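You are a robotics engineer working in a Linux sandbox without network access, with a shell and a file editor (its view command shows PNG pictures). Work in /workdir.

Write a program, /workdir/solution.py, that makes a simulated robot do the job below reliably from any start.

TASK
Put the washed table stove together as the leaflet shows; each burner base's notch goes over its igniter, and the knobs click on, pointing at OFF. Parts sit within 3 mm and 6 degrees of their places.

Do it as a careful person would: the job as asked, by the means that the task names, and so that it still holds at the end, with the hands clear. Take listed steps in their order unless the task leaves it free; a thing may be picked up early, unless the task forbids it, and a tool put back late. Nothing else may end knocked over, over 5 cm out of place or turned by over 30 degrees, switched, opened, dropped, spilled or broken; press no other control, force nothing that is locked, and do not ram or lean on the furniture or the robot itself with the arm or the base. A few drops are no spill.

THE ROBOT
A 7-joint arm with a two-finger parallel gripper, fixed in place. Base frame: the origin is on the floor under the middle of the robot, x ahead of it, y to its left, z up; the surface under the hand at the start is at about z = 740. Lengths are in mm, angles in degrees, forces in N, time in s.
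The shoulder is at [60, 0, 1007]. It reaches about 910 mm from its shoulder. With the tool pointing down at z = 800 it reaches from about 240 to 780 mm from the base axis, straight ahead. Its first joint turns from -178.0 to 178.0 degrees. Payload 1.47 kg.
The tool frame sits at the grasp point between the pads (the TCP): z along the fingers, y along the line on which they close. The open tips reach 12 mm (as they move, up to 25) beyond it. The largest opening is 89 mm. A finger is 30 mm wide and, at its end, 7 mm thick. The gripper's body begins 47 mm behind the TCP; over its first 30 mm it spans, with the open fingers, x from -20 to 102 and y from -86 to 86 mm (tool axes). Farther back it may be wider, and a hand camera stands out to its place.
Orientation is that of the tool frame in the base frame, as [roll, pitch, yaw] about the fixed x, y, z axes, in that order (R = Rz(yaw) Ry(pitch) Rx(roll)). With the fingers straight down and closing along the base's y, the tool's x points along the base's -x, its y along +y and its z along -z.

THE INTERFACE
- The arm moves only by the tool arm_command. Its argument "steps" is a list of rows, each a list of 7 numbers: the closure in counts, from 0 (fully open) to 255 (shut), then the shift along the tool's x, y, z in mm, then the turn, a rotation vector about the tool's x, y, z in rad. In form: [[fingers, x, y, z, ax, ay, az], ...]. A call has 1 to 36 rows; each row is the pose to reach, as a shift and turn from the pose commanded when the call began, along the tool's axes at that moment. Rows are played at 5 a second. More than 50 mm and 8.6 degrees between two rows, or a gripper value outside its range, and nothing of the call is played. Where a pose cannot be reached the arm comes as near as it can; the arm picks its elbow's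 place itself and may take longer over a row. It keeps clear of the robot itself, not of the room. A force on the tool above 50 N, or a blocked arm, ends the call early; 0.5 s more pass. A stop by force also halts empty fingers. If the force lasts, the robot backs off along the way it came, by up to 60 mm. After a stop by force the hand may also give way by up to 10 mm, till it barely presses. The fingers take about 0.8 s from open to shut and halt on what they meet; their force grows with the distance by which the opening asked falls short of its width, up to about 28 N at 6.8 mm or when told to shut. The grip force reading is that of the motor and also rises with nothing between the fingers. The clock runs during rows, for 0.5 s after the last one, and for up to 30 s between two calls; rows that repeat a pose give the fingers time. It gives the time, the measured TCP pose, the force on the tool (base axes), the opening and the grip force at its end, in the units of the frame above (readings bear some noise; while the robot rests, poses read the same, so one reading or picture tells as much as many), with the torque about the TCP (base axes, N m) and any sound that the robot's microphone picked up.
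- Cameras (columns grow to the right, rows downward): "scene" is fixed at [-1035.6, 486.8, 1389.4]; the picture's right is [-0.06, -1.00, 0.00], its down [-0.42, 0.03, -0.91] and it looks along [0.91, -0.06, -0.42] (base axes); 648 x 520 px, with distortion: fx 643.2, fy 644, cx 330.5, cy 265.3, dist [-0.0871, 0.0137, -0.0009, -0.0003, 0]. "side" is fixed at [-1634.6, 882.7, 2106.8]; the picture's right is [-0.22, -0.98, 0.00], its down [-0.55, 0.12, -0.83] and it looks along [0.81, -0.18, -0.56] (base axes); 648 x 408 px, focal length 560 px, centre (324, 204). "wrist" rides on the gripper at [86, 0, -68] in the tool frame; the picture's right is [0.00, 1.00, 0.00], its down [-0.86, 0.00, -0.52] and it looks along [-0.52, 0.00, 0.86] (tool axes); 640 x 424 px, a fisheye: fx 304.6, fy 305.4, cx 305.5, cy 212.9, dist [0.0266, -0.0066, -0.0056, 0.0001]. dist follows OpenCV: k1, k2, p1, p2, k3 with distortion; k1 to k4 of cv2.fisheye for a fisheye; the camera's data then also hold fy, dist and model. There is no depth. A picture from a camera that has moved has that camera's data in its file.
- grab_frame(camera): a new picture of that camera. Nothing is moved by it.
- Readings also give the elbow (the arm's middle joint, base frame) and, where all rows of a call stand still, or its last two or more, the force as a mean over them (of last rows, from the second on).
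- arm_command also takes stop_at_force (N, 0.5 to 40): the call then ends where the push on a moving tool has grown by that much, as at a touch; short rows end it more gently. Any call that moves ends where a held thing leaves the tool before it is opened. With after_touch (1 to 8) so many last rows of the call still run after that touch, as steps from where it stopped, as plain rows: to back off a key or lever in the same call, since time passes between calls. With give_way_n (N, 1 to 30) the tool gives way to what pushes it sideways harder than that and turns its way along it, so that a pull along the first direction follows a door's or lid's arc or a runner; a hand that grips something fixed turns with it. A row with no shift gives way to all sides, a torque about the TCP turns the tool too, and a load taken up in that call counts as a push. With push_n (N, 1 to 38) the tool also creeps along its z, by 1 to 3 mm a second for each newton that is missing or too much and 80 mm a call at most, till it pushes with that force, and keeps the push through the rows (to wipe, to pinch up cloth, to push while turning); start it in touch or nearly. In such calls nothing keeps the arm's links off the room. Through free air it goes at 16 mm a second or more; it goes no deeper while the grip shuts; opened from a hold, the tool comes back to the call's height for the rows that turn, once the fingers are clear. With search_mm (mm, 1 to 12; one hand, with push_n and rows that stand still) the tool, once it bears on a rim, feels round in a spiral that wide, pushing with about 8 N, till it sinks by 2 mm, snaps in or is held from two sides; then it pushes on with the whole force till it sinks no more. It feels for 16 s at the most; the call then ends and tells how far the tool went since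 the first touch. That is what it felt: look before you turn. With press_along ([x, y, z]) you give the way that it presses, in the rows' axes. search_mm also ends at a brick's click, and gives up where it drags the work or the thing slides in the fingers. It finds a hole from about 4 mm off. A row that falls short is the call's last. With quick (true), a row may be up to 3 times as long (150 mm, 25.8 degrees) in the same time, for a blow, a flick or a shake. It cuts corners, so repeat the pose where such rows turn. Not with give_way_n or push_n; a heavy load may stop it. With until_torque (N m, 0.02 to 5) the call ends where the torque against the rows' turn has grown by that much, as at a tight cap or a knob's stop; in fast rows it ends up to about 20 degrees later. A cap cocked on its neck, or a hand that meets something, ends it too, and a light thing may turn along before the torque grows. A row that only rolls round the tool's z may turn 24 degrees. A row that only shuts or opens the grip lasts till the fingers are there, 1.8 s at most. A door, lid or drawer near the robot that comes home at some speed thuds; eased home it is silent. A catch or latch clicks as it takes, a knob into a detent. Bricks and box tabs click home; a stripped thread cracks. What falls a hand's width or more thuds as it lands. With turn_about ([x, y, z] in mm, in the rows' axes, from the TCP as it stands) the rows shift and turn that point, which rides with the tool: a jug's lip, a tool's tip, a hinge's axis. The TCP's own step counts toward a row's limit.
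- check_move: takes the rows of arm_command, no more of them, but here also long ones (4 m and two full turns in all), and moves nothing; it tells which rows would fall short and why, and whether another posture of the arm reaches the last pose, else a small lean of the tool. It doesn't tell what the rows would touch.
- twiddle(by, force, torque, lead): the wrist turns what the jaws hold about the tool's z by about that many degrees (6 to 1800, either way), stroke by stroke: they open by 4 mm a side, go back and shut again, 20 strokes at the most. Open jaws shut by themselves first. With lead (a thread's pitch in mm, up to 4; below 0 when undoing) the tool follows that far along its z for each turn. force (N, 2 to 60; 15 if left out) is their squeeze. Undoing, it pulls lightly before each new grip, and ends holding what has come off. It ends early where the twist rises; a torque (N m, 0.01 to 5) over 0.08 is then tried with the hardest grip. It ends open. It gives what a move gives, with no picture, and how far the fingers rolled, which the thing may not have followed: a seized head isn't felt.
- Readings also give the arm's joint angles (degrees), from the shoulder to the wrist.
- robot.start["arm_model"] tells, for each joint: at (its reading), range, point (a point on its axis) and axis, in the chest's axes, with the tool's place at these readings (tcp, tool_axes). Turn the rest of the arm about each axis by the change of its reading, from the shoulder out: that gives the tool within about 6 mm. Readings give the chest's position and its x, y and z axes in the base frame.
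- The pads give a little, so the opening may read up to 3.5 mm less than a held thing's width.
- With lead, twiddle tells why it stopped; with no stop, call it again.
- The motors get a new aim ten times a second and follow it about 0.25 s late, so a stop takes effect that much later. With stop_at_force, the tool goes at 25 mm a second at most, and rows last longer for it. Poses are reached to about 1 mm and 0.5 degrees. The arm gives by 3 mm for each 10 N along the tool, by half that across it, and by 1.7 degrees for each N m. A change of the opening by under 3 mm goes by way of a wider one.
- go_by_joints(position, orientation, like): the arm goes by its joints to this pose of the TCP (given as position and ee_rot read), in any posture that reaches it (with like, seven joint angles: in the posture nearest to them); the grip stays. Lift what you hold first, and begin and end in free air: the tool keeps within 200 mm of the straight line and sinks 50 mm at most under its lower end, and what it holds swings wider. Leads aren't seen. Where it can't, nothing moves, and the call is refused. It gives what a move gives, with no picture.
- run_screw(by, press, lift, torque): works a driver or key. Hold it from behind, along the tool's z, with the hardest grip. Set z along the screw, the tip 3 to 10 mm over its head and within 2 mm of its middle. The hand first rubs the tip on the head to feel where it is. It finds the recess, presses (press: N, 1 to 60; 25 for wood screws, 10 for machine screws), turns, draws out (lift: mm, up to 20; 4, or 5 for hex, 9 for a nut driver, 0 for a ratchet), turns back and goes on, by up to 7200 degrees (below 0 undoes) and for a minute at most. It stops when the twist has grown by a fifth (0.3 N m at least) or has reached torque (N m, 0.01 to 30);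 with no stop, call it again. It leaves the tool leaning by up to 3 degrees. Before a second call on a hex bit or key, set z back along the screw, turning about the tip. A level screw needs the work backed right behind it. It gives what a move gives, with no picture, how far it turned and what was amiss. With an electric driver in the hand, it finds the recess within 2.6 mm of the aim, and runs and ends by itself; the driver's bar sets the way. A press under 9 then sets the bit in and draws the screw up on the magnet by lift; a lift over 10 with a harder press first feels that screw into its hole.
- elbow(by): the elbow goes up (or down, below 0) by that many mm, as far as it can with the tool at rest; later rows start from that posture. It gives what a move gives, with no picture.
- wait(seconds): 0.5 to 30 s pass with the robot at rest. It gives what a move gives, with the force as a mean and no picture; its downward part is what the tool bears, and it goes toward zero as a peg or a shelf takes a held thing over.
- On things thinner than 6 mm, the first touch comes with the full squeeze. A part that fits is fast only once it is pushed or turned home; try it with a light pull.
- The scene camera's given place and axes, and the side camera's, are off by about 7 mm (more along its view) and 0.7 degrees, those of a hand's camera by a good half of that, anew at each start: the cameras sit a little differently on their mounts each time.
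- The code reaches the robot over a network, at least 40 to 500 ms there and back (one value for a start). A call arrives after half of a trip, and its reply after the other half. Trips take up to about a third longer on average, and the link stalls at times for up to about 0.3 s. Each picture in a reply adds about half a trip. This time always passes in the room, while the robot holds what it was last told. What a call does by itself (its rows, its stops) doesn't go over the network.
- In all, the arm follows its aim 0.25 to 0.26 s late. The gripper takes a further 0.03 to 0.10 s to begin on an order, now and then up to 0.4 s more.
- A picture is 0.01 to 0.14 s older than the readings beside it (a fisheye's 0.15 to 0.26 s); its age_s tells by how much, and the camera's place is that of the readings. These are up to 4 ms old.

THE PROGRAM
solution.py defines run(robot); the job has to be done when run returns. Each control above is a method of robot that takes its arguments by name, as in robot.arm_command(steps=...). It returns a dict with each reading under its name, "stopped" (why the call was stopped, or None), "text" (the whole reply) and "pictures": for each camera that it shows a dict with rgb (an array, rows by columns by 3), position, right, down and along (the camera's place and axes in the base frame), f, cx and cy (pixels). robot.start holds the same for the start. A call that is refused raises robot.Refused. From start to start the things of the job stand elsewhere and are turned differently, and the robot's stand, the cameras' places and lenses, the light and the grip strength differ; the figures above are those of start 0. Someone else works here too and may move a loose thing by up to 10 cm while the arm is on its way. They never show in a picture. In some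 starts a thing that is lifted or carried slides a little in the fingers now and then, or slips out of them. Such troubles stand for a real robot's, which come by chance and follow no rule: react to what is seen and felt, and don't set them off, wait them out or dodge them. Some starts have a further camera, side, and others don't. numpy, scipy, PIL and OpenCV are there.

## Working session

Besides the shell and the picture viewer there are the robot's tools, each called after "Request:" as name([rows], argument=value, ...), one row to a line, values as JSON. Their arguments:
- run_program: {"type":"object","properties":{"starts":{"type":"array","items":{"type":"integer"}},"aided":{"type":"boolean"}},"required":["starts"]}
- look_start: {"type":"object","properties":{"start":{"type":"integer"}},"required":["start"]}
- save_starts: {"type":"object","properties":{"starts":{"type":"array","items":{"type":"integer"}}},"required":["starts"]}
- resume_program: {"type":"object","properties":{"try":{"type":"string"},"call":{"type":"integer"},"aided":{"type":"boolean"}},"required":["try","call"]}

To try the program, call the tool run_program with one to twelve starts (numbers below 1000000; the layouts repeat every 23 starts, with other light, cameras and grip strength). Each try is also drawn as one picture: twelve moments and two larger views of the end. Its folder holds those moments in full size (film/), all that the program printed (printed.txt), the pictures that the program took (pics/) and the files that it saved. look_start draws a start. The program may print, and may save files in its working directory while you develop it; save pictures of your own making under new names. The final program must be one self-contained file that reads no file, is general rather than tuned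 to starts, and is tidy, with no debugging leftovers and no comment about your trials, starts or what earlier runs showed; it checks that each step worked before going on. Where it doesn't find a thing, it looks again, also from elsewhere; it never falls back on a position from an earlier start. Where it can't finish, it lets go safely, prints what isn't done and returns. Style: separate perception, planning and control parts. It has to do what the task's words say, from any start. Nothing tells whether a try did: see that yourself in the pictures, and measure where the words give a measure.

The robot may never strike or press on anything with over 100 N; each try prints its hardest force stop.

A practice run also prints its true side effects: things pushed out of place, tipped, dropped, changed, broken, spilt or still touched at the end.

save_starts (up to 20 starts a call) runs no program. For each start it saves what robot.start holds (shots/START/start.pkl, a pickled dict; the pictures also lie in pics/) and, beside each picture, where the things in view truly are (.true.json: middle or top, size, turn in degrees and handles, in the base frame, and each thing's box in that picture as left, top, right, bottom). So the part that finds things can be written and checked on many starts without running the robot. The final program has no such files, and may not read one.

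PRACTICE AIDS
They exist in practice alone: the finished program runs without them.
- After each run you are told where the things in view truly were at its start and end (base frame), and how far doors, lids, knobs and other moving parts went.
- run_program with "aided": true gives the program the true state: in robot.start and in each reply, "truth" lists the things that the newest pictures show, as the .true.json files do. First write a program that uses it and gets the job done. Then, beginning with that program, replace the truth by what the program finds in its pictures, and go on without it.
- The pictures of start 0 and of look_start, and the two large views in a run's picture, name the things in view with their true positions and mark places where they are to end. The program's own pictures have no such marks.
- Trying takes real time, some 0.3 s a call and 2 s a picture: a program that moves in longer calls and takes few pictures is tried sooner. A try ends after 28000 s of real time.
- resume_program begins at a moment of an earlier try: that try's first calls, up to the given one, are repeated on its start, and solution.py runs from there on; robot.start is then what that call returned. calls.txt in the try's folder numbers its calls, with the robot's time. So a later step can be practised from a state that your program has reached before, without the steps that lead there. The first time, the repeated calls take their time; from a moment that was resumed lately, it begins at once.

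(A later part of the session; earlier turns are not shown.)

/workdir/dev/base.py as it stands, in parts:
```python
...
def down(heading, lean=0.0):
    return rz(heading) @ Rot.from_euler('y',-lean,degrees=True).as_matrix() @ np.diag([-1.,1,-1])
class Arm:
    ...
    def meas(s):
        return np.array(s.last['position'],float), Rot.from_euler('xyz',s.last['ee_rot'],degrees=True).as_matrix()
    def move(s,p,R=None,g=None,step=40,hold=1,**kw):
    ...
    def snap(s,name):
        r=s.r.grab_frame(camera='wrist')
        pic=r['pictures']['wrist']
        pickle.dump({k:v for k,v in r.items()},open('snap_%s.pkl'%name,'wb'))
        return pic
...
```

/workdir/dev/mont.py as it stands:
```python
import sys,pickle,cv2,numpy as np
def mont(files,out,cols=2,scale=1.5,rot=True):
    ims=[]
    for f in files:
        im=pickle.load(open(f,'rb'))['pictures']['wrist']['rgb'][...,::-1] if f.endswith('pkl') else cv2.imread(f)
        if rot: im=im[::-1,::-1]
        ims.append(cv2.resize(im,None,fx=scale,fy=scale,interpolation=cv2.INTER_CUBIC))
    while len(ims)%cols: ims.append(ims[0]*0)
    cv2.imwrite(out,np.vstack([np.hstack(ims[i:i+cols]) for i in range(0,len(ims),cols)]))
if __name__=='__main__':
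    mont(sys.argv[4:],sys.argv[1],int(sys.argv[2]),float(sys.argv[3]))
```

View /workdir/pics/m.png

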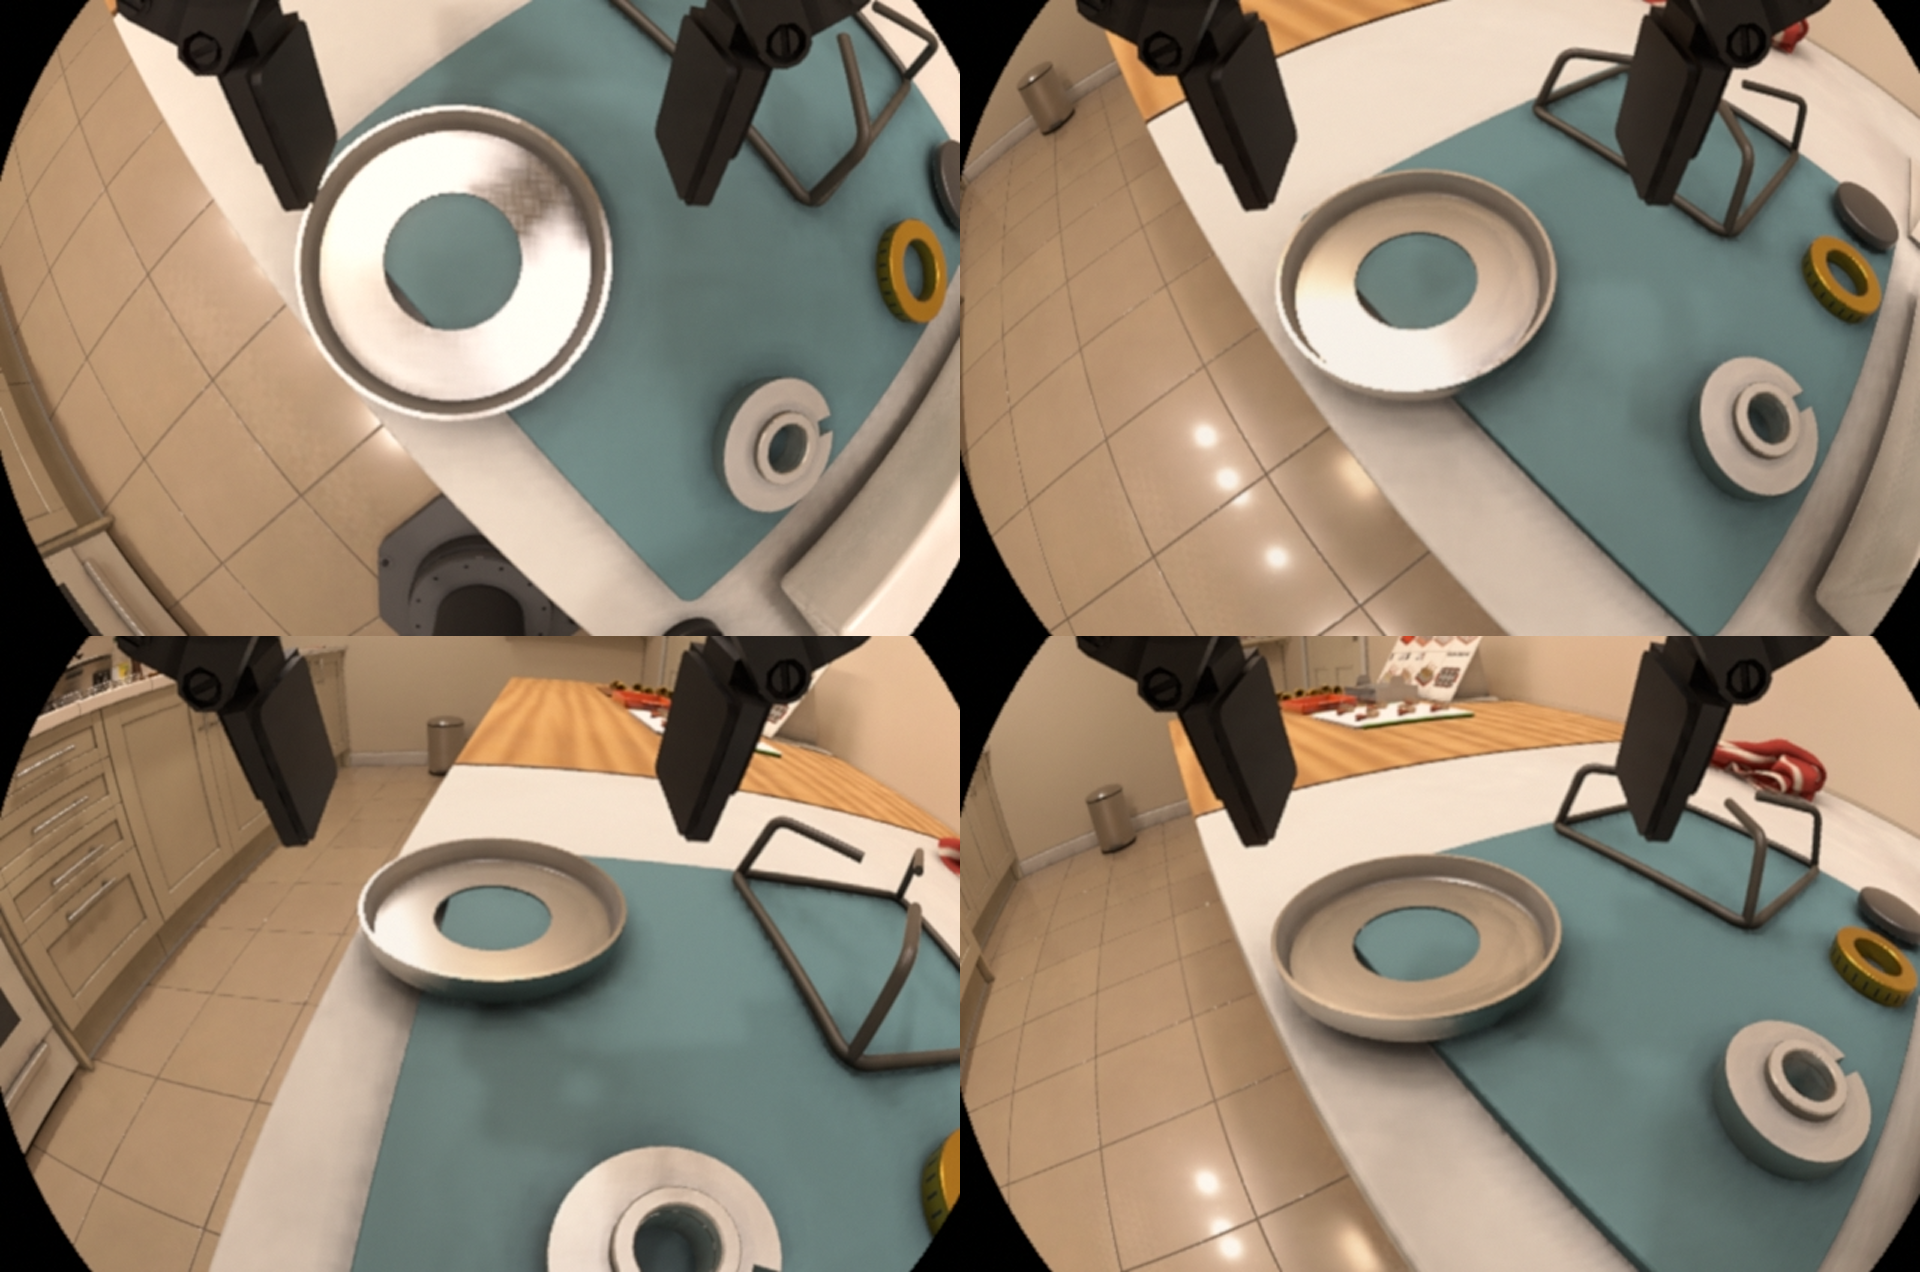

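```bash
cd /workdir; cat dev/base.py > solution.py; cat >> solution.py <<'E'
def short(r): return ' | '.join(l for l in r['text'].split('\n') if not l.startswith(('chest','torque','grip_w','grasp_f')))
def run(robot):
    a=Arm(robot)
    r=a.move([450,20,1000],down(0)); print(short(r))
    c=robot.check_move(steps=[[0,0,400,0,0,0,0],[0,0,400,0,0,0,-1.5]]); print({k:v for k,v in c.items() if k!='truth'})
    c=robot.check_move(steps=[[0,0,0,0,0,0,1.5],[0,-400,0,200,0,0,1.5]]); print(c['text'])
    c=robot.check_move(steps=[[0,0,0,0,0,0,-3.1]]); print(c['text'])
    c=robot.check_move(steps=[[0,0,0,0,0,0,-3.1],[0,-360,0,240,0,0,-3.1]]); print(c['text'])
    r=a.move([450,20,1000],down(-80)); print(short(r))
    r=robot.go_by_joints(position=[500,20,1000],orientation=[180,0,0],like=[0,-10,0,110,0,80,0]); print(short(r))
    a.p=np.array([500,20,1000.]); a.R=down(180)
    for d in [(0,0,0),(.5,0,0),(.5,0,0),(0,1,0),(0,-1,0),(5,0,0),(0,0,-5),(0,0,0),(50,50,-50),(0,0,0),(-50,100,0),(0,0,0),(0,-150,0),(0,0,0),(.3,.3,.3),(0,0,0)]:
        r=a.move(a.p+d); p,R=a.meas(); print(d,(p-a.p).round(2),np.degrees(Rot.from_matrix(R@a.R.T).as_rotvec()).round(2),r['time_s'],r['wrist_force'],r['joint angles'])
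    for g in [50,100,150,200,230,255,200,150,100,50,0]:
        r=a.move(a.p,g=g,hold=3); print(g,r['grip_width'],r['grasp_force'],r['time_s']); a.snap('g%d'%g)
    for h,l,p in [(180,0,(500,400,950)),(220,0,(600,450,950)),(220,-30,(660,490,950)),(180,0,(450,-300,950)),(90,0,(450,-300,950)),(270,0,(450,-300,950)),(180,0,(300,0,950))]:
        r=a.move(p,down(h,l)); print(short(r))
E
```

```text
(no output)
```

Request:
run_program(starts=[10])

```text
start 10: the program ran to its end; ended at 79 s after 52 calls; force stops 0; side effects: none; picture: runs/006_start10/film.png
truly, at the start (base frame, mm): table stove middle [539.0, 20.0, 783.0], turned -90.0 degrees; drip pan middle [397.0, 432.0, 755.0], turned 91.0 degrees; large burner base middle [450.0, 284.0, 756.0], turned 65.0 degrees; large flame ring middle [575.0, 279.0, 754.0], turned -90.0 degrees; large burner cap middle [659.0, 279.0, 755.0], turned -90.0 degrees; wire grate middle [611.0, 420.0, 773.0], turned -90.0 degrees; drip pan middle [410.0, -367.0, 755.0], turned -35.0 degrees; small burner base middle [482.0, -240.0, 756.0], turned -139.0 degrees; small flame ring middle [360.0, -107.0, 746.0], turned -89.0 degrees; small burner cap middle [763.0, -236.0, 747.0], turned -147.0 degrees; wire grate middle [645.0, -473.0, 771.0], turned -129.0 degrees; gas knob middle [359.0, 217.0, 752.0], turned -106.0 degrees; gas knob middle [380.0, -238.0, 760.0], turned -137.0 degrees; small burner board middle [535.0, -335.0, 744.0], turned -90.0 degrees
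truly, at the end (base frame, mm): table stove middle [539.0, 20.0, 783.0], turned -90.0 degrees; drip pan middle [397.0, 432.0, 755.0], turned 91.0 degrees; large burner base middle [450.0, 284.0, 756.0], turned 65.0 degrees; large flame ring middle [575.0, 279.0, 754.0], turned -90.0 degrees; large burner cap middle [659.0, 279.0, 755.0], turned -90.0 degrees; wire grate middle [611.0, 420.0, 773.0], turned -90.0 degrees; drip pan middle [410.0, -367.0, 755.0], turned -35.0 degrees; small burner base middle [482.0, -240.0, 756.0], turned -139.0 degrees; small flame ring middle [360.0, -107.0, 746.0], turned -89.0 degrees; small burner cap middle [763.0, -236.0, 747.0], turned -147.0 degrees; wire grate middle [645.0, -473.0, 771.0], turned -129.0 degrees; gas knob middle [359.0, 217.0, 752.0], turned -106.0 degrees; gas knob middle [380.0, -238.0, 760.0], turned -137.0 degrees
 58.8, 2.0]
(0, 0, 0) [ 1.6 -2.4  0.4] [ 0.1 -0.1  0. ] 28.1 [0.3, -0.6, -0.3] [-0.5, -2.8, 2.6, 123.8, 0.2, 58.9, 2.0]
(0.3, 0.3, 0.3) [ 0.6 -2.   0.1] [ 0.1 -0.1  0. ] 29.2 [-0.1, 0.5, -0.3] [-0.4, -2.9, 2.7, 124.0, 0.2, 58.8, 2.1]
(0, 0, 0) [ 0.6 -2.1  0.1] [ 0.1 -0.1  0. ] 30.3 [-0.1, -0.1, -0.6] [-0.4, -2.9, 2.7, 124.0, 0.2, 58.8, 2.1]
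50 71.9 0.1 32.1
100 54.0 0.1 34.1
150 36.9 0.0 36.1
200 19.0 0.0 38.3
230 8.1 0.1 40.3
255 0.1 22.6 42.3
200 18.7 0.1 44.5
150 36.9 0.1 46.5
100 54.0 0.1 48.8
50 72.0 0.1 50.9
0 88.7 0.0 53.1
time_s: 56.5 | position: [501.7, 402.2, 949.6] | ee_rot: [180.0, -0.1, 0.0] | wrist_force: [0.4, -0.4, 0.3] | joint angles: [27.1, 26.7, 19.5, 85.7, -9.3, 69.1, 48.0] | elbow: [210.7, 95.1, 1245.5] | joints allow a turn about the tool's z of: [140.0, -240.0]
time_s: 59.2 | position: [594.0, 447.6, 949.9] | ee_rot: [179.9, -0.1, 37.9] | wrist_force: [0.0, -0.6, 0.3] | joint angles: [35.9, 63.4, 20.2, 23.0, -18.1, 94.8, 5.8] | elbow: [281.6, 179.2, 1093.9] | out of reach, approached as far as the arm can: row 6 (row 6: the arm is stretched; short by 6.0 mm and 2.0 degrees) | joints allow a turn about the tool's z of: [170.0, -180.0]
time_s: 60.9 | position: [654.6, 484.5, 949.4] | ee_rot: [179.7, -30.1, 37.9] | wrist_force: [-0.6, -0.3, -0.1] | joint angles: [25.4, 43.2, 20.8, 71.7, -22.9, 38.3, 13.7] | elbow: [265.5, 119.2, 1187.7] | joints allow a turn about the tool's z of: [190.0, -200.0]
time_s: 66.8 | position: [419.2, -296.3, 949.9] | ee_rot: [-179.9, 0.2, -2.2] | wrist_force: [-0.5, -0.3, 0.2] | joint angles: [-30.1, 0.4, -9.5, 119.3, 0.0, 60.4, -37.3] | elbow: [102.9, -36.6, 1300.0] | joints allow a turn about the tool's z of: [210.0, -130.0]
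time_s: 70.1 | position: [417.7, -296.5, 950.3] | ee_rot: [-179.9, 0.2, -92.0] | wrist_force: [-0.5, 0.7, -0.2] | joint angles: [-29.3, 0.1, -10.5, 119.6, 0.3, 60.3, 52.1] | elbow: [100.2, -34.7, 1301.3] | joints allow a turn about the tool's z of: [120.0, -220.0]
time_s: 75.6 | position: [417.2, -296.2, 949.9] | ee_rot: [-180.0, 0.2, 87.9] | wrist_force: [-0.3, -0.6, 0.4] | joint angles: [-28.1, -0.1, -11.5, 120.0, -0.2, 60.0, -127.3] | elbow: [98.4, -30.6, 1299.5] | joints allow a turn about the tool's z of: [300.0, -40.0]
time_s: 78.9 | position: [277.9, 9.6, 949.7] | ee_rot: [-179.9, -0.1, -2.2] | wrist_force: [-0.6, -1.2, 0.8] | joint angles: [-26.6, -59.5, 23.2, 160.2, 20.5, 77.8, -16.5] | elbow: [-136.1, 121.4, 1197.4] | joints allow a turn about the tool's z of: [10.0, -260.0]
```

```bash
cd /workdir; head -32 runs/006_start10/printed.txt | cut -c1-1250; R=runs/006_start10; python3 dev/mont.py pics/m.png 3 1 $R/snap_g{0,50,100,150,200,255}.pkl
```

```text
time_s: 1.9 | position: [449.5, 20.1, 999.7] | ee_rot: [-179.9, 0.0, -179.9] | wrist_force: [-0.6, 0.6, 0.4] | joint angles: [-36.5, -20.5, 34.9, 128.1, 12.3, 69.4, 172.2] | elbow: [30.7, 61.5, 1297.7] | joints allow a turn about the tool's z of: [50.0, -360.0]
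{'stopped': None, 'text': 'would fall short: row 1, 2 (row 1: joint 7 at its end (1 is at the shoulder); short by 75.0 mm and 0.0 degrees; another posture of the arm reaches the last pose)', 'would fall short': 'row 1, 2 (row 1: joint 7 at its end (1 is at the shoulder); short by 75.0 mm and 0.0 degrees; another posture of the arm reaches the last pose)', 'pictures': {}}
would fall short: row 1, 2 (row 1: joint 2, 7 at its end (1 is at the shoulder); short by 1.0 mm and 26.0 degrees; no clear posture reaches the last pose from here; it does with the tool turned by [2.0, -30.0, 0.0] degrees about the base axes)
every row is in reach
would fall short: row 2 (row 2: the arm is stretched; short by 30.0 mm and 0.0 degrees; no clear posture reaches the last pose from here; it does with the tool turned by [20.0, -22.0, 0.0] degrees about the base axes)
time_s: 6.0 | position: [450.1, 20.8, 1000.5] | ee_rot: [179.9, 0.0, 121.0] | wrist_force: [0.3, -0.6, 0.2] | joint angles: [-135.4, -112.6, 28.6, 118.3, 84.3, 153.7, 175.4] | elbow: [281.8, 186.4, 939.6] | out of reach, approached as far as the arm can: row 9 (row 9: joint 7 at its end (1 is at the shoulder); short by 0.0 mm and 6.0 degrees) | joints allow a turn about the tool's z of: [0.0, -360.0]
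time_s: 11.2 | position: [499.7, 19.6, 1000.1] | ee_rot: [-179.8, 0.1, 0.0] | wrist_force: [0.2, 0.4, 0.9] | joint angles: [-1.2, -6.7, 3.5, 118.8, 0.7, 68.0, 2.0] | elbow: [79.8, 2.6, 1303.5]
(0, 0, 0) [-0.3 -0.4  0.1] [ 0.2  0.1 -0. ] 12.3 [-0.6, 0.1, -0.5] [-1.2, -6.7, 3.5, 118.8, 0.7, 68.0, 2.0]
(0.5, 0, 0) [-0.8 -0.4  0.1] [ 0.2  0.1 -0. ] 13.5 [0.3, 1.3, 0.1] [-1.2, -6.7, 3.5, 118.8, 0.7, 68.0, 2.0]
(0.5, 0, 0) [ 0.  -0.3  0. ] [ 0.2  0.1 -0. ] 14.6 [0.0, -0.5, -0.6] [-1.2, -6.4, 3.5, 118.5, 0.7, 68.1, 2.0]
(0, 1, 0) [-0.5 -0.4  0.2] [ 0.2  0.1 -0. ] 15.7 [0.5, 0.1, -0.5] [-1.2, -6.5, 3.6, 118.6, 0.7, 68.0, 2.1]
(0, -1, 0) [ 0.2 -0.5  0.1] [ 0.2  0.1 -0. ] 16.8 [0.4, 0.2, -0.1] [-1.2, -6.4, 3.5, 118.5, 0.7, 68.1, 2.0]
(5, 0, 0) [ 0.1 -0.3  0. ] [ 0.2  0.1 -0. ] 17.9 [0.1, 0.0, 0.0] [-1.2, -5.4, 3.5, 117.4, 0.6, 68.1, 2.0]
(0, 0, -5) [-0.1 -0.3  0. ] [ 0.2  0.2 -0. ] 19.0 [-0.6, -0.2, 0.4] [-1.2, -5.3, 3.5, 118.1, 0.6, 67.3, 2.0]
(0, 0, 0) [ 0.1 -0.3  0.3] [ 0.2  0.1 -0. ] 20.0 [0.2, -0.2, 1.4] [-1.2, -5.3, 3.5, 118.1, 0.6, 67.3, 2.0]
(50, 50, -50) [ 0.6 -0.4 -0.9] [-0.  0.  0.] 21.5 [-0.3, 0.3, -1.0] [1.8, 7.2, 6.4, 112.2, -0.9, 60.6, 8.5]
(0, 0, 0) [ 0.5 -0.7 -0.7] [ 0.1 -0.1  0. ] 22.6 [0.5, -0.2, -0.2] [1.8, 7.1, 6.4, 112.3, -0.8, 60.6, 8.5]
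(-50, 100, 0) [ 0.8 -1.1 -0.1] [-0.  -0.1  0. ] 24.2 [0.3, 0.3, -0.8] [8.8, 2.7, 12.1, 117.6, -0.7, 59.6, 21.2]
(0, 0, 0) [ 0.8 -1.1  0. ] [ 0.1 -0.1  0. ] 25.3 [0.0, 1.0, 0.4] [8.8, 2.7, 12.1, 117.6, -0.6, 59.6, 21.2]
(0, -150, 0) [ 1.7 -2.4  0.4] [ 0.1 -0.1  0. ] 26.9 [0.6, 0.2, -0.3] [-0.5, -2.8, 2.6, 123.9, 0.3, 58.8, 2.0]
(0, 0, 0) [ 1.6 -2.4  0.4] [ 0.1 -0.1  0. ] 28.1 [0.3, -0.6, -0.3] [-0.5, -2.8, 2.6, 123.8, 0.2, 58.9, 2.0]
(0.3, 0.3, 0.3) [ 0.6 -2.   0.1] [ 0.1 -0.1  0. ] 29.2 [-0.1, 0.5, -0.3] [-0.4, -2.9, 2.7, 124.0, 0.2, 58.8, 2.1]
(0, 0, 0) [ 0.6 -2.1  0.1] [ 0.1 -0.1  0. ] 30.3 [-0.1, -0.1, -0.6] [-0.4, -2.9, 2.7, 124.0, 0.2, 58.8, 2.1]
50 71.9 0.1 32.1
100 54.0 0.1 34.1
150 36.9 0.0 36.1
200 19.0 0.0 38.3
230 8.1 0.1 40.3
255 0.1 22.6 42.3
200 18.7 0.1 44.5
150 36.9 0.1 46.5
100 54.0 0.1 48.8
```

View /workdir/pics/m.png

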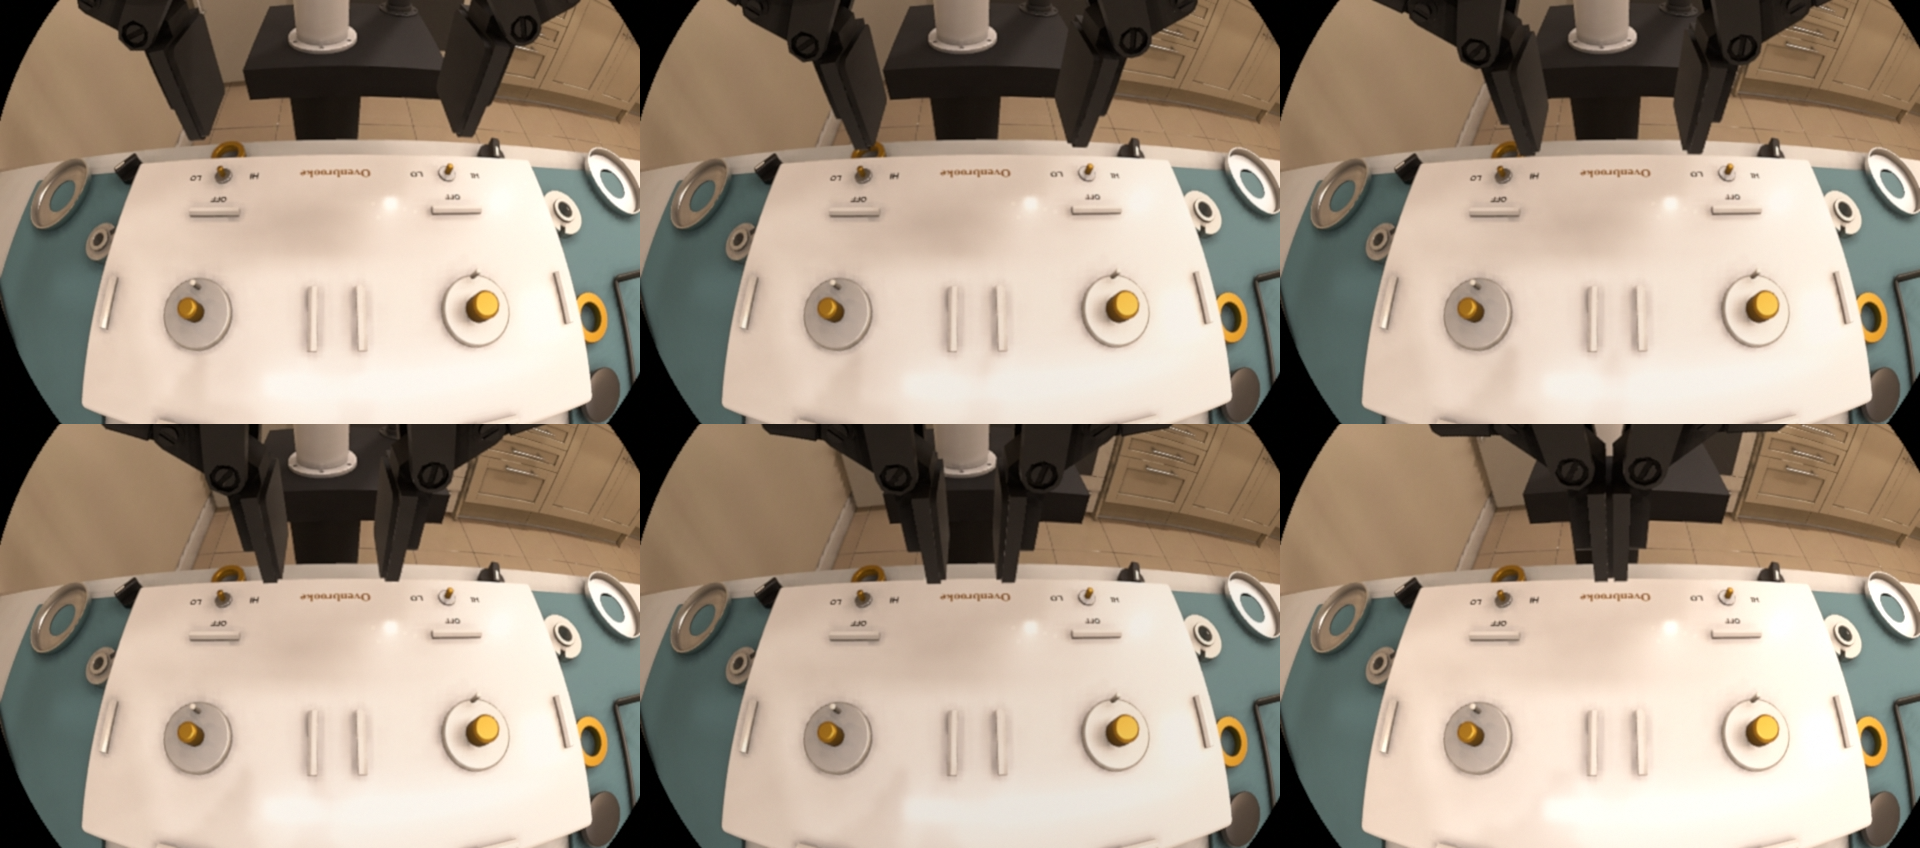

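```bash
cd /workdir; cat > dev/base.py <<'E'
import numpy as np, cv2, pickle, time
from scipy.spatial.transform import Rotation as Rot
CAM=np.array([86,0,-68.]); AX=np.array([-0.5167,0,0.8561])
def rz(d): return Rot.from_euler('z',d,degrees=True).as_matrix()
def wrap(a): return (a+180)%360-180
def az(p): return np.degrees(np.arctan2(p[1],p[0]-60))
def down(yaw, lean=0.0):
    # lean>0: tool z leans toward tool +x (camera looks straight down at 31)
    return rz(yaw) @ Rot.from_euler('y',-lean,degrees=True).as_matrix() @ np.diag([1.,-1,-1])
def split(p,R):
    z=R[:,2]; ax=np.cross([0,0,-1.],z); s=np.linalg.norm(ax)
    t=ax/s*np.arctan2(s,-z[2]) if s>1e-9 else np.zeros(3)
    x=Rot.from_rotvec(-t).apply(R[:,0]); y=np.degrees(np.arctan2(x[1],x[0]))
    return t, az(p)+wrap(y-az(p))
class Arm:
    def __init__(s,robot):
        s.r=robot; s.last=robot.start; s.g=0
    @property
    def p(s): return np.array(s.last['position'],float)
    @property
    def R(s): return Rot.from_euler('xyz',s.last['ee_rot'],degrees=True).as_matrix()
    def home(s,p):
        a=az(p)
        s.last=s.r.go_by_joints(position=[float(x) for x in p],orientation=[180,0,float(a)],like=[float(a),-10,0,110,0,70,0])
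    def move(s,p,R=None,g=None,step=45,hold=1,**kw):
        R=s.R if R is None else R; p=np.array(p,float)
        if g is not None: s.g=g
        for _ in range(4):
            p0,R0=s.p,s.R
            t0,y0=split(p0,R0); t1,y1=split(p,R)
            ang=np.hypot(y1-y0,np.degrees(np.linalg.norm(t1-t0)))
            n=int(max(1,np.ceil(np.linalg.norm(p-p0)/step),np.ceil(ang/7.8)))
            m=min(n,36-hold, n if ang<170 else 20)
            rows=[]
            for i in range(1,m+1):
                f=i/n; Ri=Rot.from_rotvec(t0+(t1-t0)*f).as_matrix()@down(y0+(y1-y0)*f)
                rows.append([s.g,*(R0.T@(p-p0)*f),*Rot.from_matrix(R0.T@Ri).as_rotvec()])
            rows+= [rows[-1]]*hold
            s.last=s.r.arm_command(steps=[[float(x) for x in r] for r in rows],**kw)
            if s.last['stopped'] or 'out of reach' in s.last['text']:
                print('STOP',p.round(),[l for l in s.last['text'].split('\n') if 'reach' in l or 'stop' in l]); break
            if m==n: break
        return s.last
    def snap(s,name):
        r=s.r.grab_frame(camera='wrist')
        pic=r['pictures']['wrist']
        pickle.dump({'pictures':{'wrist':pic},'last':{k:v for k,v in s.last.items() if k!='pictures'},'truth':r.get('truth')},open('snap_%s.pkl'%name,'wb'))
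        return pic
def viewpose(t,yaw,lean,d):
    R=down(yaw,lean); return np.array(t,float)-R@AX*d-R@CAM,R
E
cat dev/base.py > solution.py; cat >> solution.py <<'E'
def run(robot):
    a=Arm(robot)
    a.home([450,20,1000])
    T=dict(panL=(397,432,755),baseL=(450,284,757),knobL=(359,217,752),ringL=(575,279,755),capL=(659,279,755),grateL=(611,420,775),
           jetL=(568,114,810),stemL=(445,114,805),stemS=(445,-76,805),jetS=(568,-76,810),ringS=(360,-107,746),baseS=(482,-240,756),capS=(763,-236,747))
    for n,t in T.items():
        t=np.array(t,float); h=az(t)
        if n[:3] in('jet','ste'): h=0
        big=n[:3] in ('pan','gra')
        V=[(h,185 if big else 150,31.1),(h,190 if big else 150,0),(h+90,190 if big else 155,-20),(h-90,190 if big else 155,-20)]
        if n in('baseL','ringL','capL','knobL','baseS','ringS'): V=[(h,175,31.1),(h+120,170,0),(h-120,170,0),(h,170,-5)]
        if n in('capS',): V=[(h,175,31.1),(h,175,12)]
        if n in('capL',): V=[(h,175,31.1),(h+70,175,0),(h+140,175,-10)]
        if n in('grateL',): V=[(h,200,31.1),(h+70,200,0),(h-140,200,-10),(h+140,200,-10)]
        if n[:3] in('jet','ste'): V=[(0,145,31.1),(135,125,0),(-135,125,0),(90,135,-22),(0,135,-22)]
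        for i,(hh,d,l) in enumerate(V):
            p,R=viewpose(t,hh,l,d)
            a.move([*a.p[:2],910],hold=0)
            a.move([*p[:2],910],R,hold=0)
            r=a.move(p,R,step=25,hold=2); print(n,i,(a.p-p).round(1),r['joint angles']); a.snap('%s%d'%(n,i))
E
python3 - <<'E'
import json,glob
for s in range(23):
  for f in glob.glob(f'/workdir/shots/{s}/pics/*.true.json'):
    for t in json.load(open(f))['things']:
      if 'leaf' in t['name']: print(s,t)
E
```

```text
9 {'name': 'table stove leaflet', 'centre': [572.0, 595.0, 873.0], 'size': [420.0, 193.0, 265.0], 'yaw': -44.0, 'tilt': 0, 'foot_top_z': [740.0, 1005.0], 'box': [349, 105, 652, 445]}
9 {'name': 'table stove leaflet', 'centre': [572.0, 595.0, 873.0], 'size': [420.0, 193.0, 265.0], 'yaw': -44.0, 'tilt': 0, 'foot_top_z': [740.0, 1005.0], 'box': [387, 159, 566, 317]}
9 {'name': 'table stove leaflet', 'centre': [572.0, 595.0, 873.0], 'size': [420.0, 193.0, 265.0], 'yaw': -44.0, 'tilt': 0, 'foot_top_z': [740.0, 1005.0], 'box': [145, 96, 343, 277]}
13 {'name': 'table stove leaflet', 'centre': [848.0, 99.0, 873.0], 'size': [420.0, 193.0, 265.0], 'yaw': -81.0, 'tilt': 0, 'foot_top_z': [740.0, 1005.0], 'box': [219, 276, 492, 429]}
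13 {'name': 'table stove leaflet', 'centre': [848.0, 99.0, 873.0], 'size': [420.0, 193.0, 265.0], 'yaw': -81.0, 'tilt': 0, 'foot_top_z': [740.0, 1005.0], 'box': [57, 138, 277, 385]}
13 {'name': 'table stove leaflet', 'centre': [848.0, 99.0, 873.0], 'size': [420.0, 193.0, 265.0], 'yaw': -81.0, 'tilt': 0, 'foot_top_z': [740.0, 1005.0], 'box': [143, 87, 323, 278]}
19 {'name': 'table stove leaflet', 'centre': [513.0, 614.0, 873.0], 'size': [420.0, 193.0, 265.0], 'yaw': -40.0, 'tilt': 0, 'foot_top_z': [740.0, 1005.0], 'box': [372, 49, 646, 398]}
19 {'name': 'table stove leaflet', 'centre': [513.0, 614.0, 873.0], 'size': [420.0, 193.0, 265.0], 'yaw': -40.0, 'tilt': 0, 'foot_top_z': [740.0, 1005.0], 'box': [164, 27, 302, 201]}
19 {'name': 'table stove leaflet', 'centre': [513.0, 614.0, 873.0], 'size': [420.0, 193.0, 265.0], 'yaw': -40.0, 'tilt': 0, 'foot_top_z': [740.0, 1005.0], 'box': [118, 125, 300, 300]}
22 {'name': 'table stove leaflet', 'centre': [463.0, 636.0, 873.0], 'size': [420.0, 193.0, 265.0], 'yaw': -40.0, 'tilt': 0, 'foot_top_z': [740.0, 1005.0], 'box': [390, -12, 638, 427]}
22 {'name': 'table stove leaflet', 'centre': [463.0, 636.0, 873.0], 'size': [420.0, 193.0, 265.0], 'yaw': -40.0, 'tilt': 0, 'foot_top_z': [740.0, 1005.0], 'box': [169, 40, 314, 206]}
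22 {'name': 'table stove leaflet', 'centre': [463.0, 636.0, 873.0], 'size': [420.0, 193.0, 265.0], 'yaw': -40.0, 'tilt': 0, 'foot_top_z': [740.0, 1005.0], 'box': [112, 139, 310, 304]}
```

Request:
run_program(starts=[10])

```text
start 10: the program ran to its end; ended at 418 s after 230 calls; force stops 0; side effects: none; picture: runs/007_start10/film.png
truly, at the start (base frame, mm): table stove middle [539.0, 20.0, 783.0], turned -90.0 degrees; drip pan middle [397.0, 432.0, 755.0], turned 91.0 degrees; large burner base middle [450.0, 284.0, 756.0], turned 65.0 degrees; large flame ring middle [575.0, 279.0, 754.0], turned -90.0 degrees; large burner cap middle [659.0, 279.0, 755.0], turned -90.0 degrees; wire grate middle [611.0, 420.0, 773.0], turned -90.0 degrees; drip pan middle [410.0, -367.0, 755.0], turned -35.0 degrees; small burner base middle [482.0, -240.0, 756.0], turned -139.0 degrees; small flame ring middle [360.0, -107.0, 746.0], turned -89.0 degrees; small burner cap middle [763.0, -236.0, 747.0], turned -147.0 degrees; wire grate middle [645.0, -473.0, 771.0], turned -129.0 degrees; gas knob middle [359.0, 217.0, 752.0], turned -106.0 degrees; gas knob middle [380.0, -238.0, 760.0], turned -137.0 degrees; small burner board middle [535.0, -335.0, 744.0], turned -90.0 degrees
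truly, at the end (base frame, mm): table stove middle [539.0, 20.0, 783.0], turned -90.0 degrees; drip pan middle [397.0, 432.0, 755.0], turned 91.0 degrees; large burner base middle [450.0, 284.0, 756.0], turned 65.0 degrees; large flame ring middle [575.0, 279.0, 754.0], turned -90.0 degrees; large burner cap middle [659.0, 279.0, 755.0], turned -90.0 degrees; wire grate middle [611.0, 420.0, 773.0], turned -90.0 degrees; drip pan middle [410.0, -367.0, 755.0], turned -35.0 degrees; small burner base middle [482.0, -240.0, 756.0], turned -139.0 degrees; small flame ring middle [360.0, -107.0, 746.0], turned -89.0 degrees; small burner cap middle [763.0, -236.0, 747.0], turned -147.0 degrees; wire grate middle [645.0, -473.0, 771.0], turned -129.0 degrees; gas knob middle [359.0, 217.0, 752.0], turned -106.0 degrees; gas knob middle [380.0, -238.0, 760.0], turned -137.0 degrees; small burner board middle [535.0, -335.0, 744.0], turned -90.0 degrees; table stove leaflet middle [821.0, 26.0, 873.0], turned -87.0 degrees; blue napkin middle [971.0, -497.0, 756.0]
, 47.3, 16.9, 77.9, -74.6]
grateL 2 [-0.2  1.6  0.6] [67.1, 50.5, -52.1, 77.8, 50.3, 66.8, 111.3]
grateL 3 [ 0.2 -0.4  0.9] [49.9, 38.8, -12.0, 80.4, 0.6, 54.4, -136.4]
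jetL 0 [ 0.6 -0.4 -0.5] [60.7, 5.7, -52.6, 145.3, -51.5, 0.7, 60.7]
jetL 1 [-0.8 -0.1 -0.6] [50.5, 26.5, -43.9, 111.0, 23.2, 51.7, -139.9]
jetL 2 [-0.  -0.3 -1.4] [75.6, 60.7, -82.2, 105.4, 63.0, 75.8, 110.5]
jetL 3 [-0.8 -0.9 -1.4] [67.7, 34.5, -54.4, 107.2, 7.4, 58.4, -77.1]
jetL 4 [-0.4 -1.4  0.1] [49.8, 49.4, -57.6, 83.6, 37.7, 92.2, -12.1]
stemL 0 [ 0.6 -0.2 -1.4] [149.2, 27.4, -106.5, 164.0, 76.9, 4.5, -30.0]
stemL 1 [-0.7  0.1 -0.6] [144.6, -0.5, -130.7, 139.0, -0.6, 40.9, -120.4]
stemL 2 [ 2.4 -0.  -0.2] [102.4, 33.8, -87.6, 134.1, 44.1, 53.3, 120.6]
stemL 3 [ 0.   0.7 -0.1] [141.7, -9.6, -114.1, 131.3, -32.6, 60.1, -41.2]
stemL 4 [-0.1 -0.4  0.6] [141.7, -21.1, -124.2, 118.8, -11.1, 70.7, 24.4]
stemS 0 [ 0.5  1.1 -1.6] [143.5, 20.7, -144.1, 164.9, 86.4, 11.4, -82.2]
stemS 1 [-0.  -0.4  0.6] [132.1, 0.2, -144.9, 139.4, 0.1, 40.7, -148.0]
stemS 2 [-0.  -0.  -0.1] [84.7, 13.9, -93.3, 139.8, 20.7, 43.0, 110.7]
stemS 3 [-0.3  0.5 -0.4] [133.1, 6.1, -134.6, 143.9, -26.7, 42.7, -71.1]
stemS 4 [-1.6 -0.4  0.6] [132.1, -14.8, -139.2, 120.3, -12.7, 71.4, 0.3]
jetS 0 [ 1.1 -0.4  0.3] [138.2, -3.6, -140.2, 146.5, 55.3, -0.9, -57.9]
jetS 1 [0.5 1.9 0.4] [135.4, -24.2, -141.8, 111.7, -19.5, 50.3, -131.1]
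jetS 2 [-0.2 -0.1  0.6] [140.7, -22.7, -144.6, 112.6, -16.9, 50.0, 140.3]
jetS 3 [-0.2  0.1 -0.3] [127.2, -28.9, -120.6, 114.2, -53.4, 64.6, -56.0]
jetS 4 [ 0.8 -0.1  0. ] [140.0, -41.7, -134.9, 86.3, -27.2, 86.7, 10.2]
STOP [324. -94. 818.] ['out of reach, approached as far as the arm can: row 2 (row 2: joint 4 at its end (1 is at the shoulder); short by 12.0 mm and 0.0 degrees)']
ringS 0 [ 1.7 -0.  58.1] [24.2, -100.9, -68.6, 181.1, -89.9, 78.4, 45.0]
ringS 1 [-0.1  0.4  1.2] [64.3, -90.4, -77.0, 150.9, -78.7, 96.6, -64.4]
ringS 2 [ 0.7 -0.5  0.1] [44.5, -33.1, -68.9, 155.5, -43.8, 47.1, 151.8]
ringS 3 [ 0.8  0.3 -0.1] [64.1, -63.7, -80.8, 146.5, -64.0, 76.3, 48.4]
baseS 0 [-0.2 -0.2 -0. ] [54.5, -69.3, -89.7, 148.7, -108.0, 55.7, 64.5]
baseS 1 [-0.2 -0.1 -0.5] [79.1, -73.8, -87.5, 117.8, -74.6, 84.4, -74.0]
baseS 2 [ 1.  -0.7  0.8] [86.7, -33.2, -111.7, 121.2, -39.7, 52.6, 147.6]
baseS 3 [-0.9 -0.5 -0.2] [84.7, -57.8, -98.5, 111.9, -58.4, 75.5, 38.2]
capS 0 [ 0.7 -0.2  0.2] [112.2, -67.3, -112.5, 91.9, -90.1, 44.5, 46.9]
capS 1 [-1.9 -1.8 -0.8] [129.0, -72.8, -110.7, 61.8, -70.1, 70.0, 25.7]
```

```bash
cd /workdir; cat > dev/crop.py <<'E'
import sys,pickle,cv2,numpy as np
def crop(files,out,cols,half,scale,c=(305,213)):
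    ims=[]
    for f in files:
        pic=pickle.load(open(f,'rb'))['pictures']['wrist']; im=pic['rgb'][...,::-1]
        x,y=int(pic['cx']),int(pic['cy'])
        im=im[y-half:y+half,x-half:x+half][::-1,::-1]
        ims.append(cv2.resize(im,None,fx=scale,fy=scale,interpolation=cv2.INTER_CUBIC))
    while len(ims)%cols: ims.append(ims[0]*0)
    cv2.imwrite(out,np.vstack([np.hstack(ims[i:i+cols]) for i in range(0,len(ims),cols)]))
if __name__=='__main__':
    crop(sys.argv[5:],sys.argv[1],int(sys.argv[2]),int(sys.argv[3]),float(sys.argv[4]))
E
R=runs/007_start10; python3 dev/crop.py pics/m.png 5 80 2.2 $R/snap_jet[LS]?.pkl;  python3 dev/crop.py pics/m2.png 5 32 5 $R/snap_stem[LS]?.pkl; python3 dev/crop.py pics/m3.png 6 60 2.5 $R/snap_{baseL,baseS,knobL,ringL,capL,capS,ringS}?.pkl
```

```text
(no output)
```

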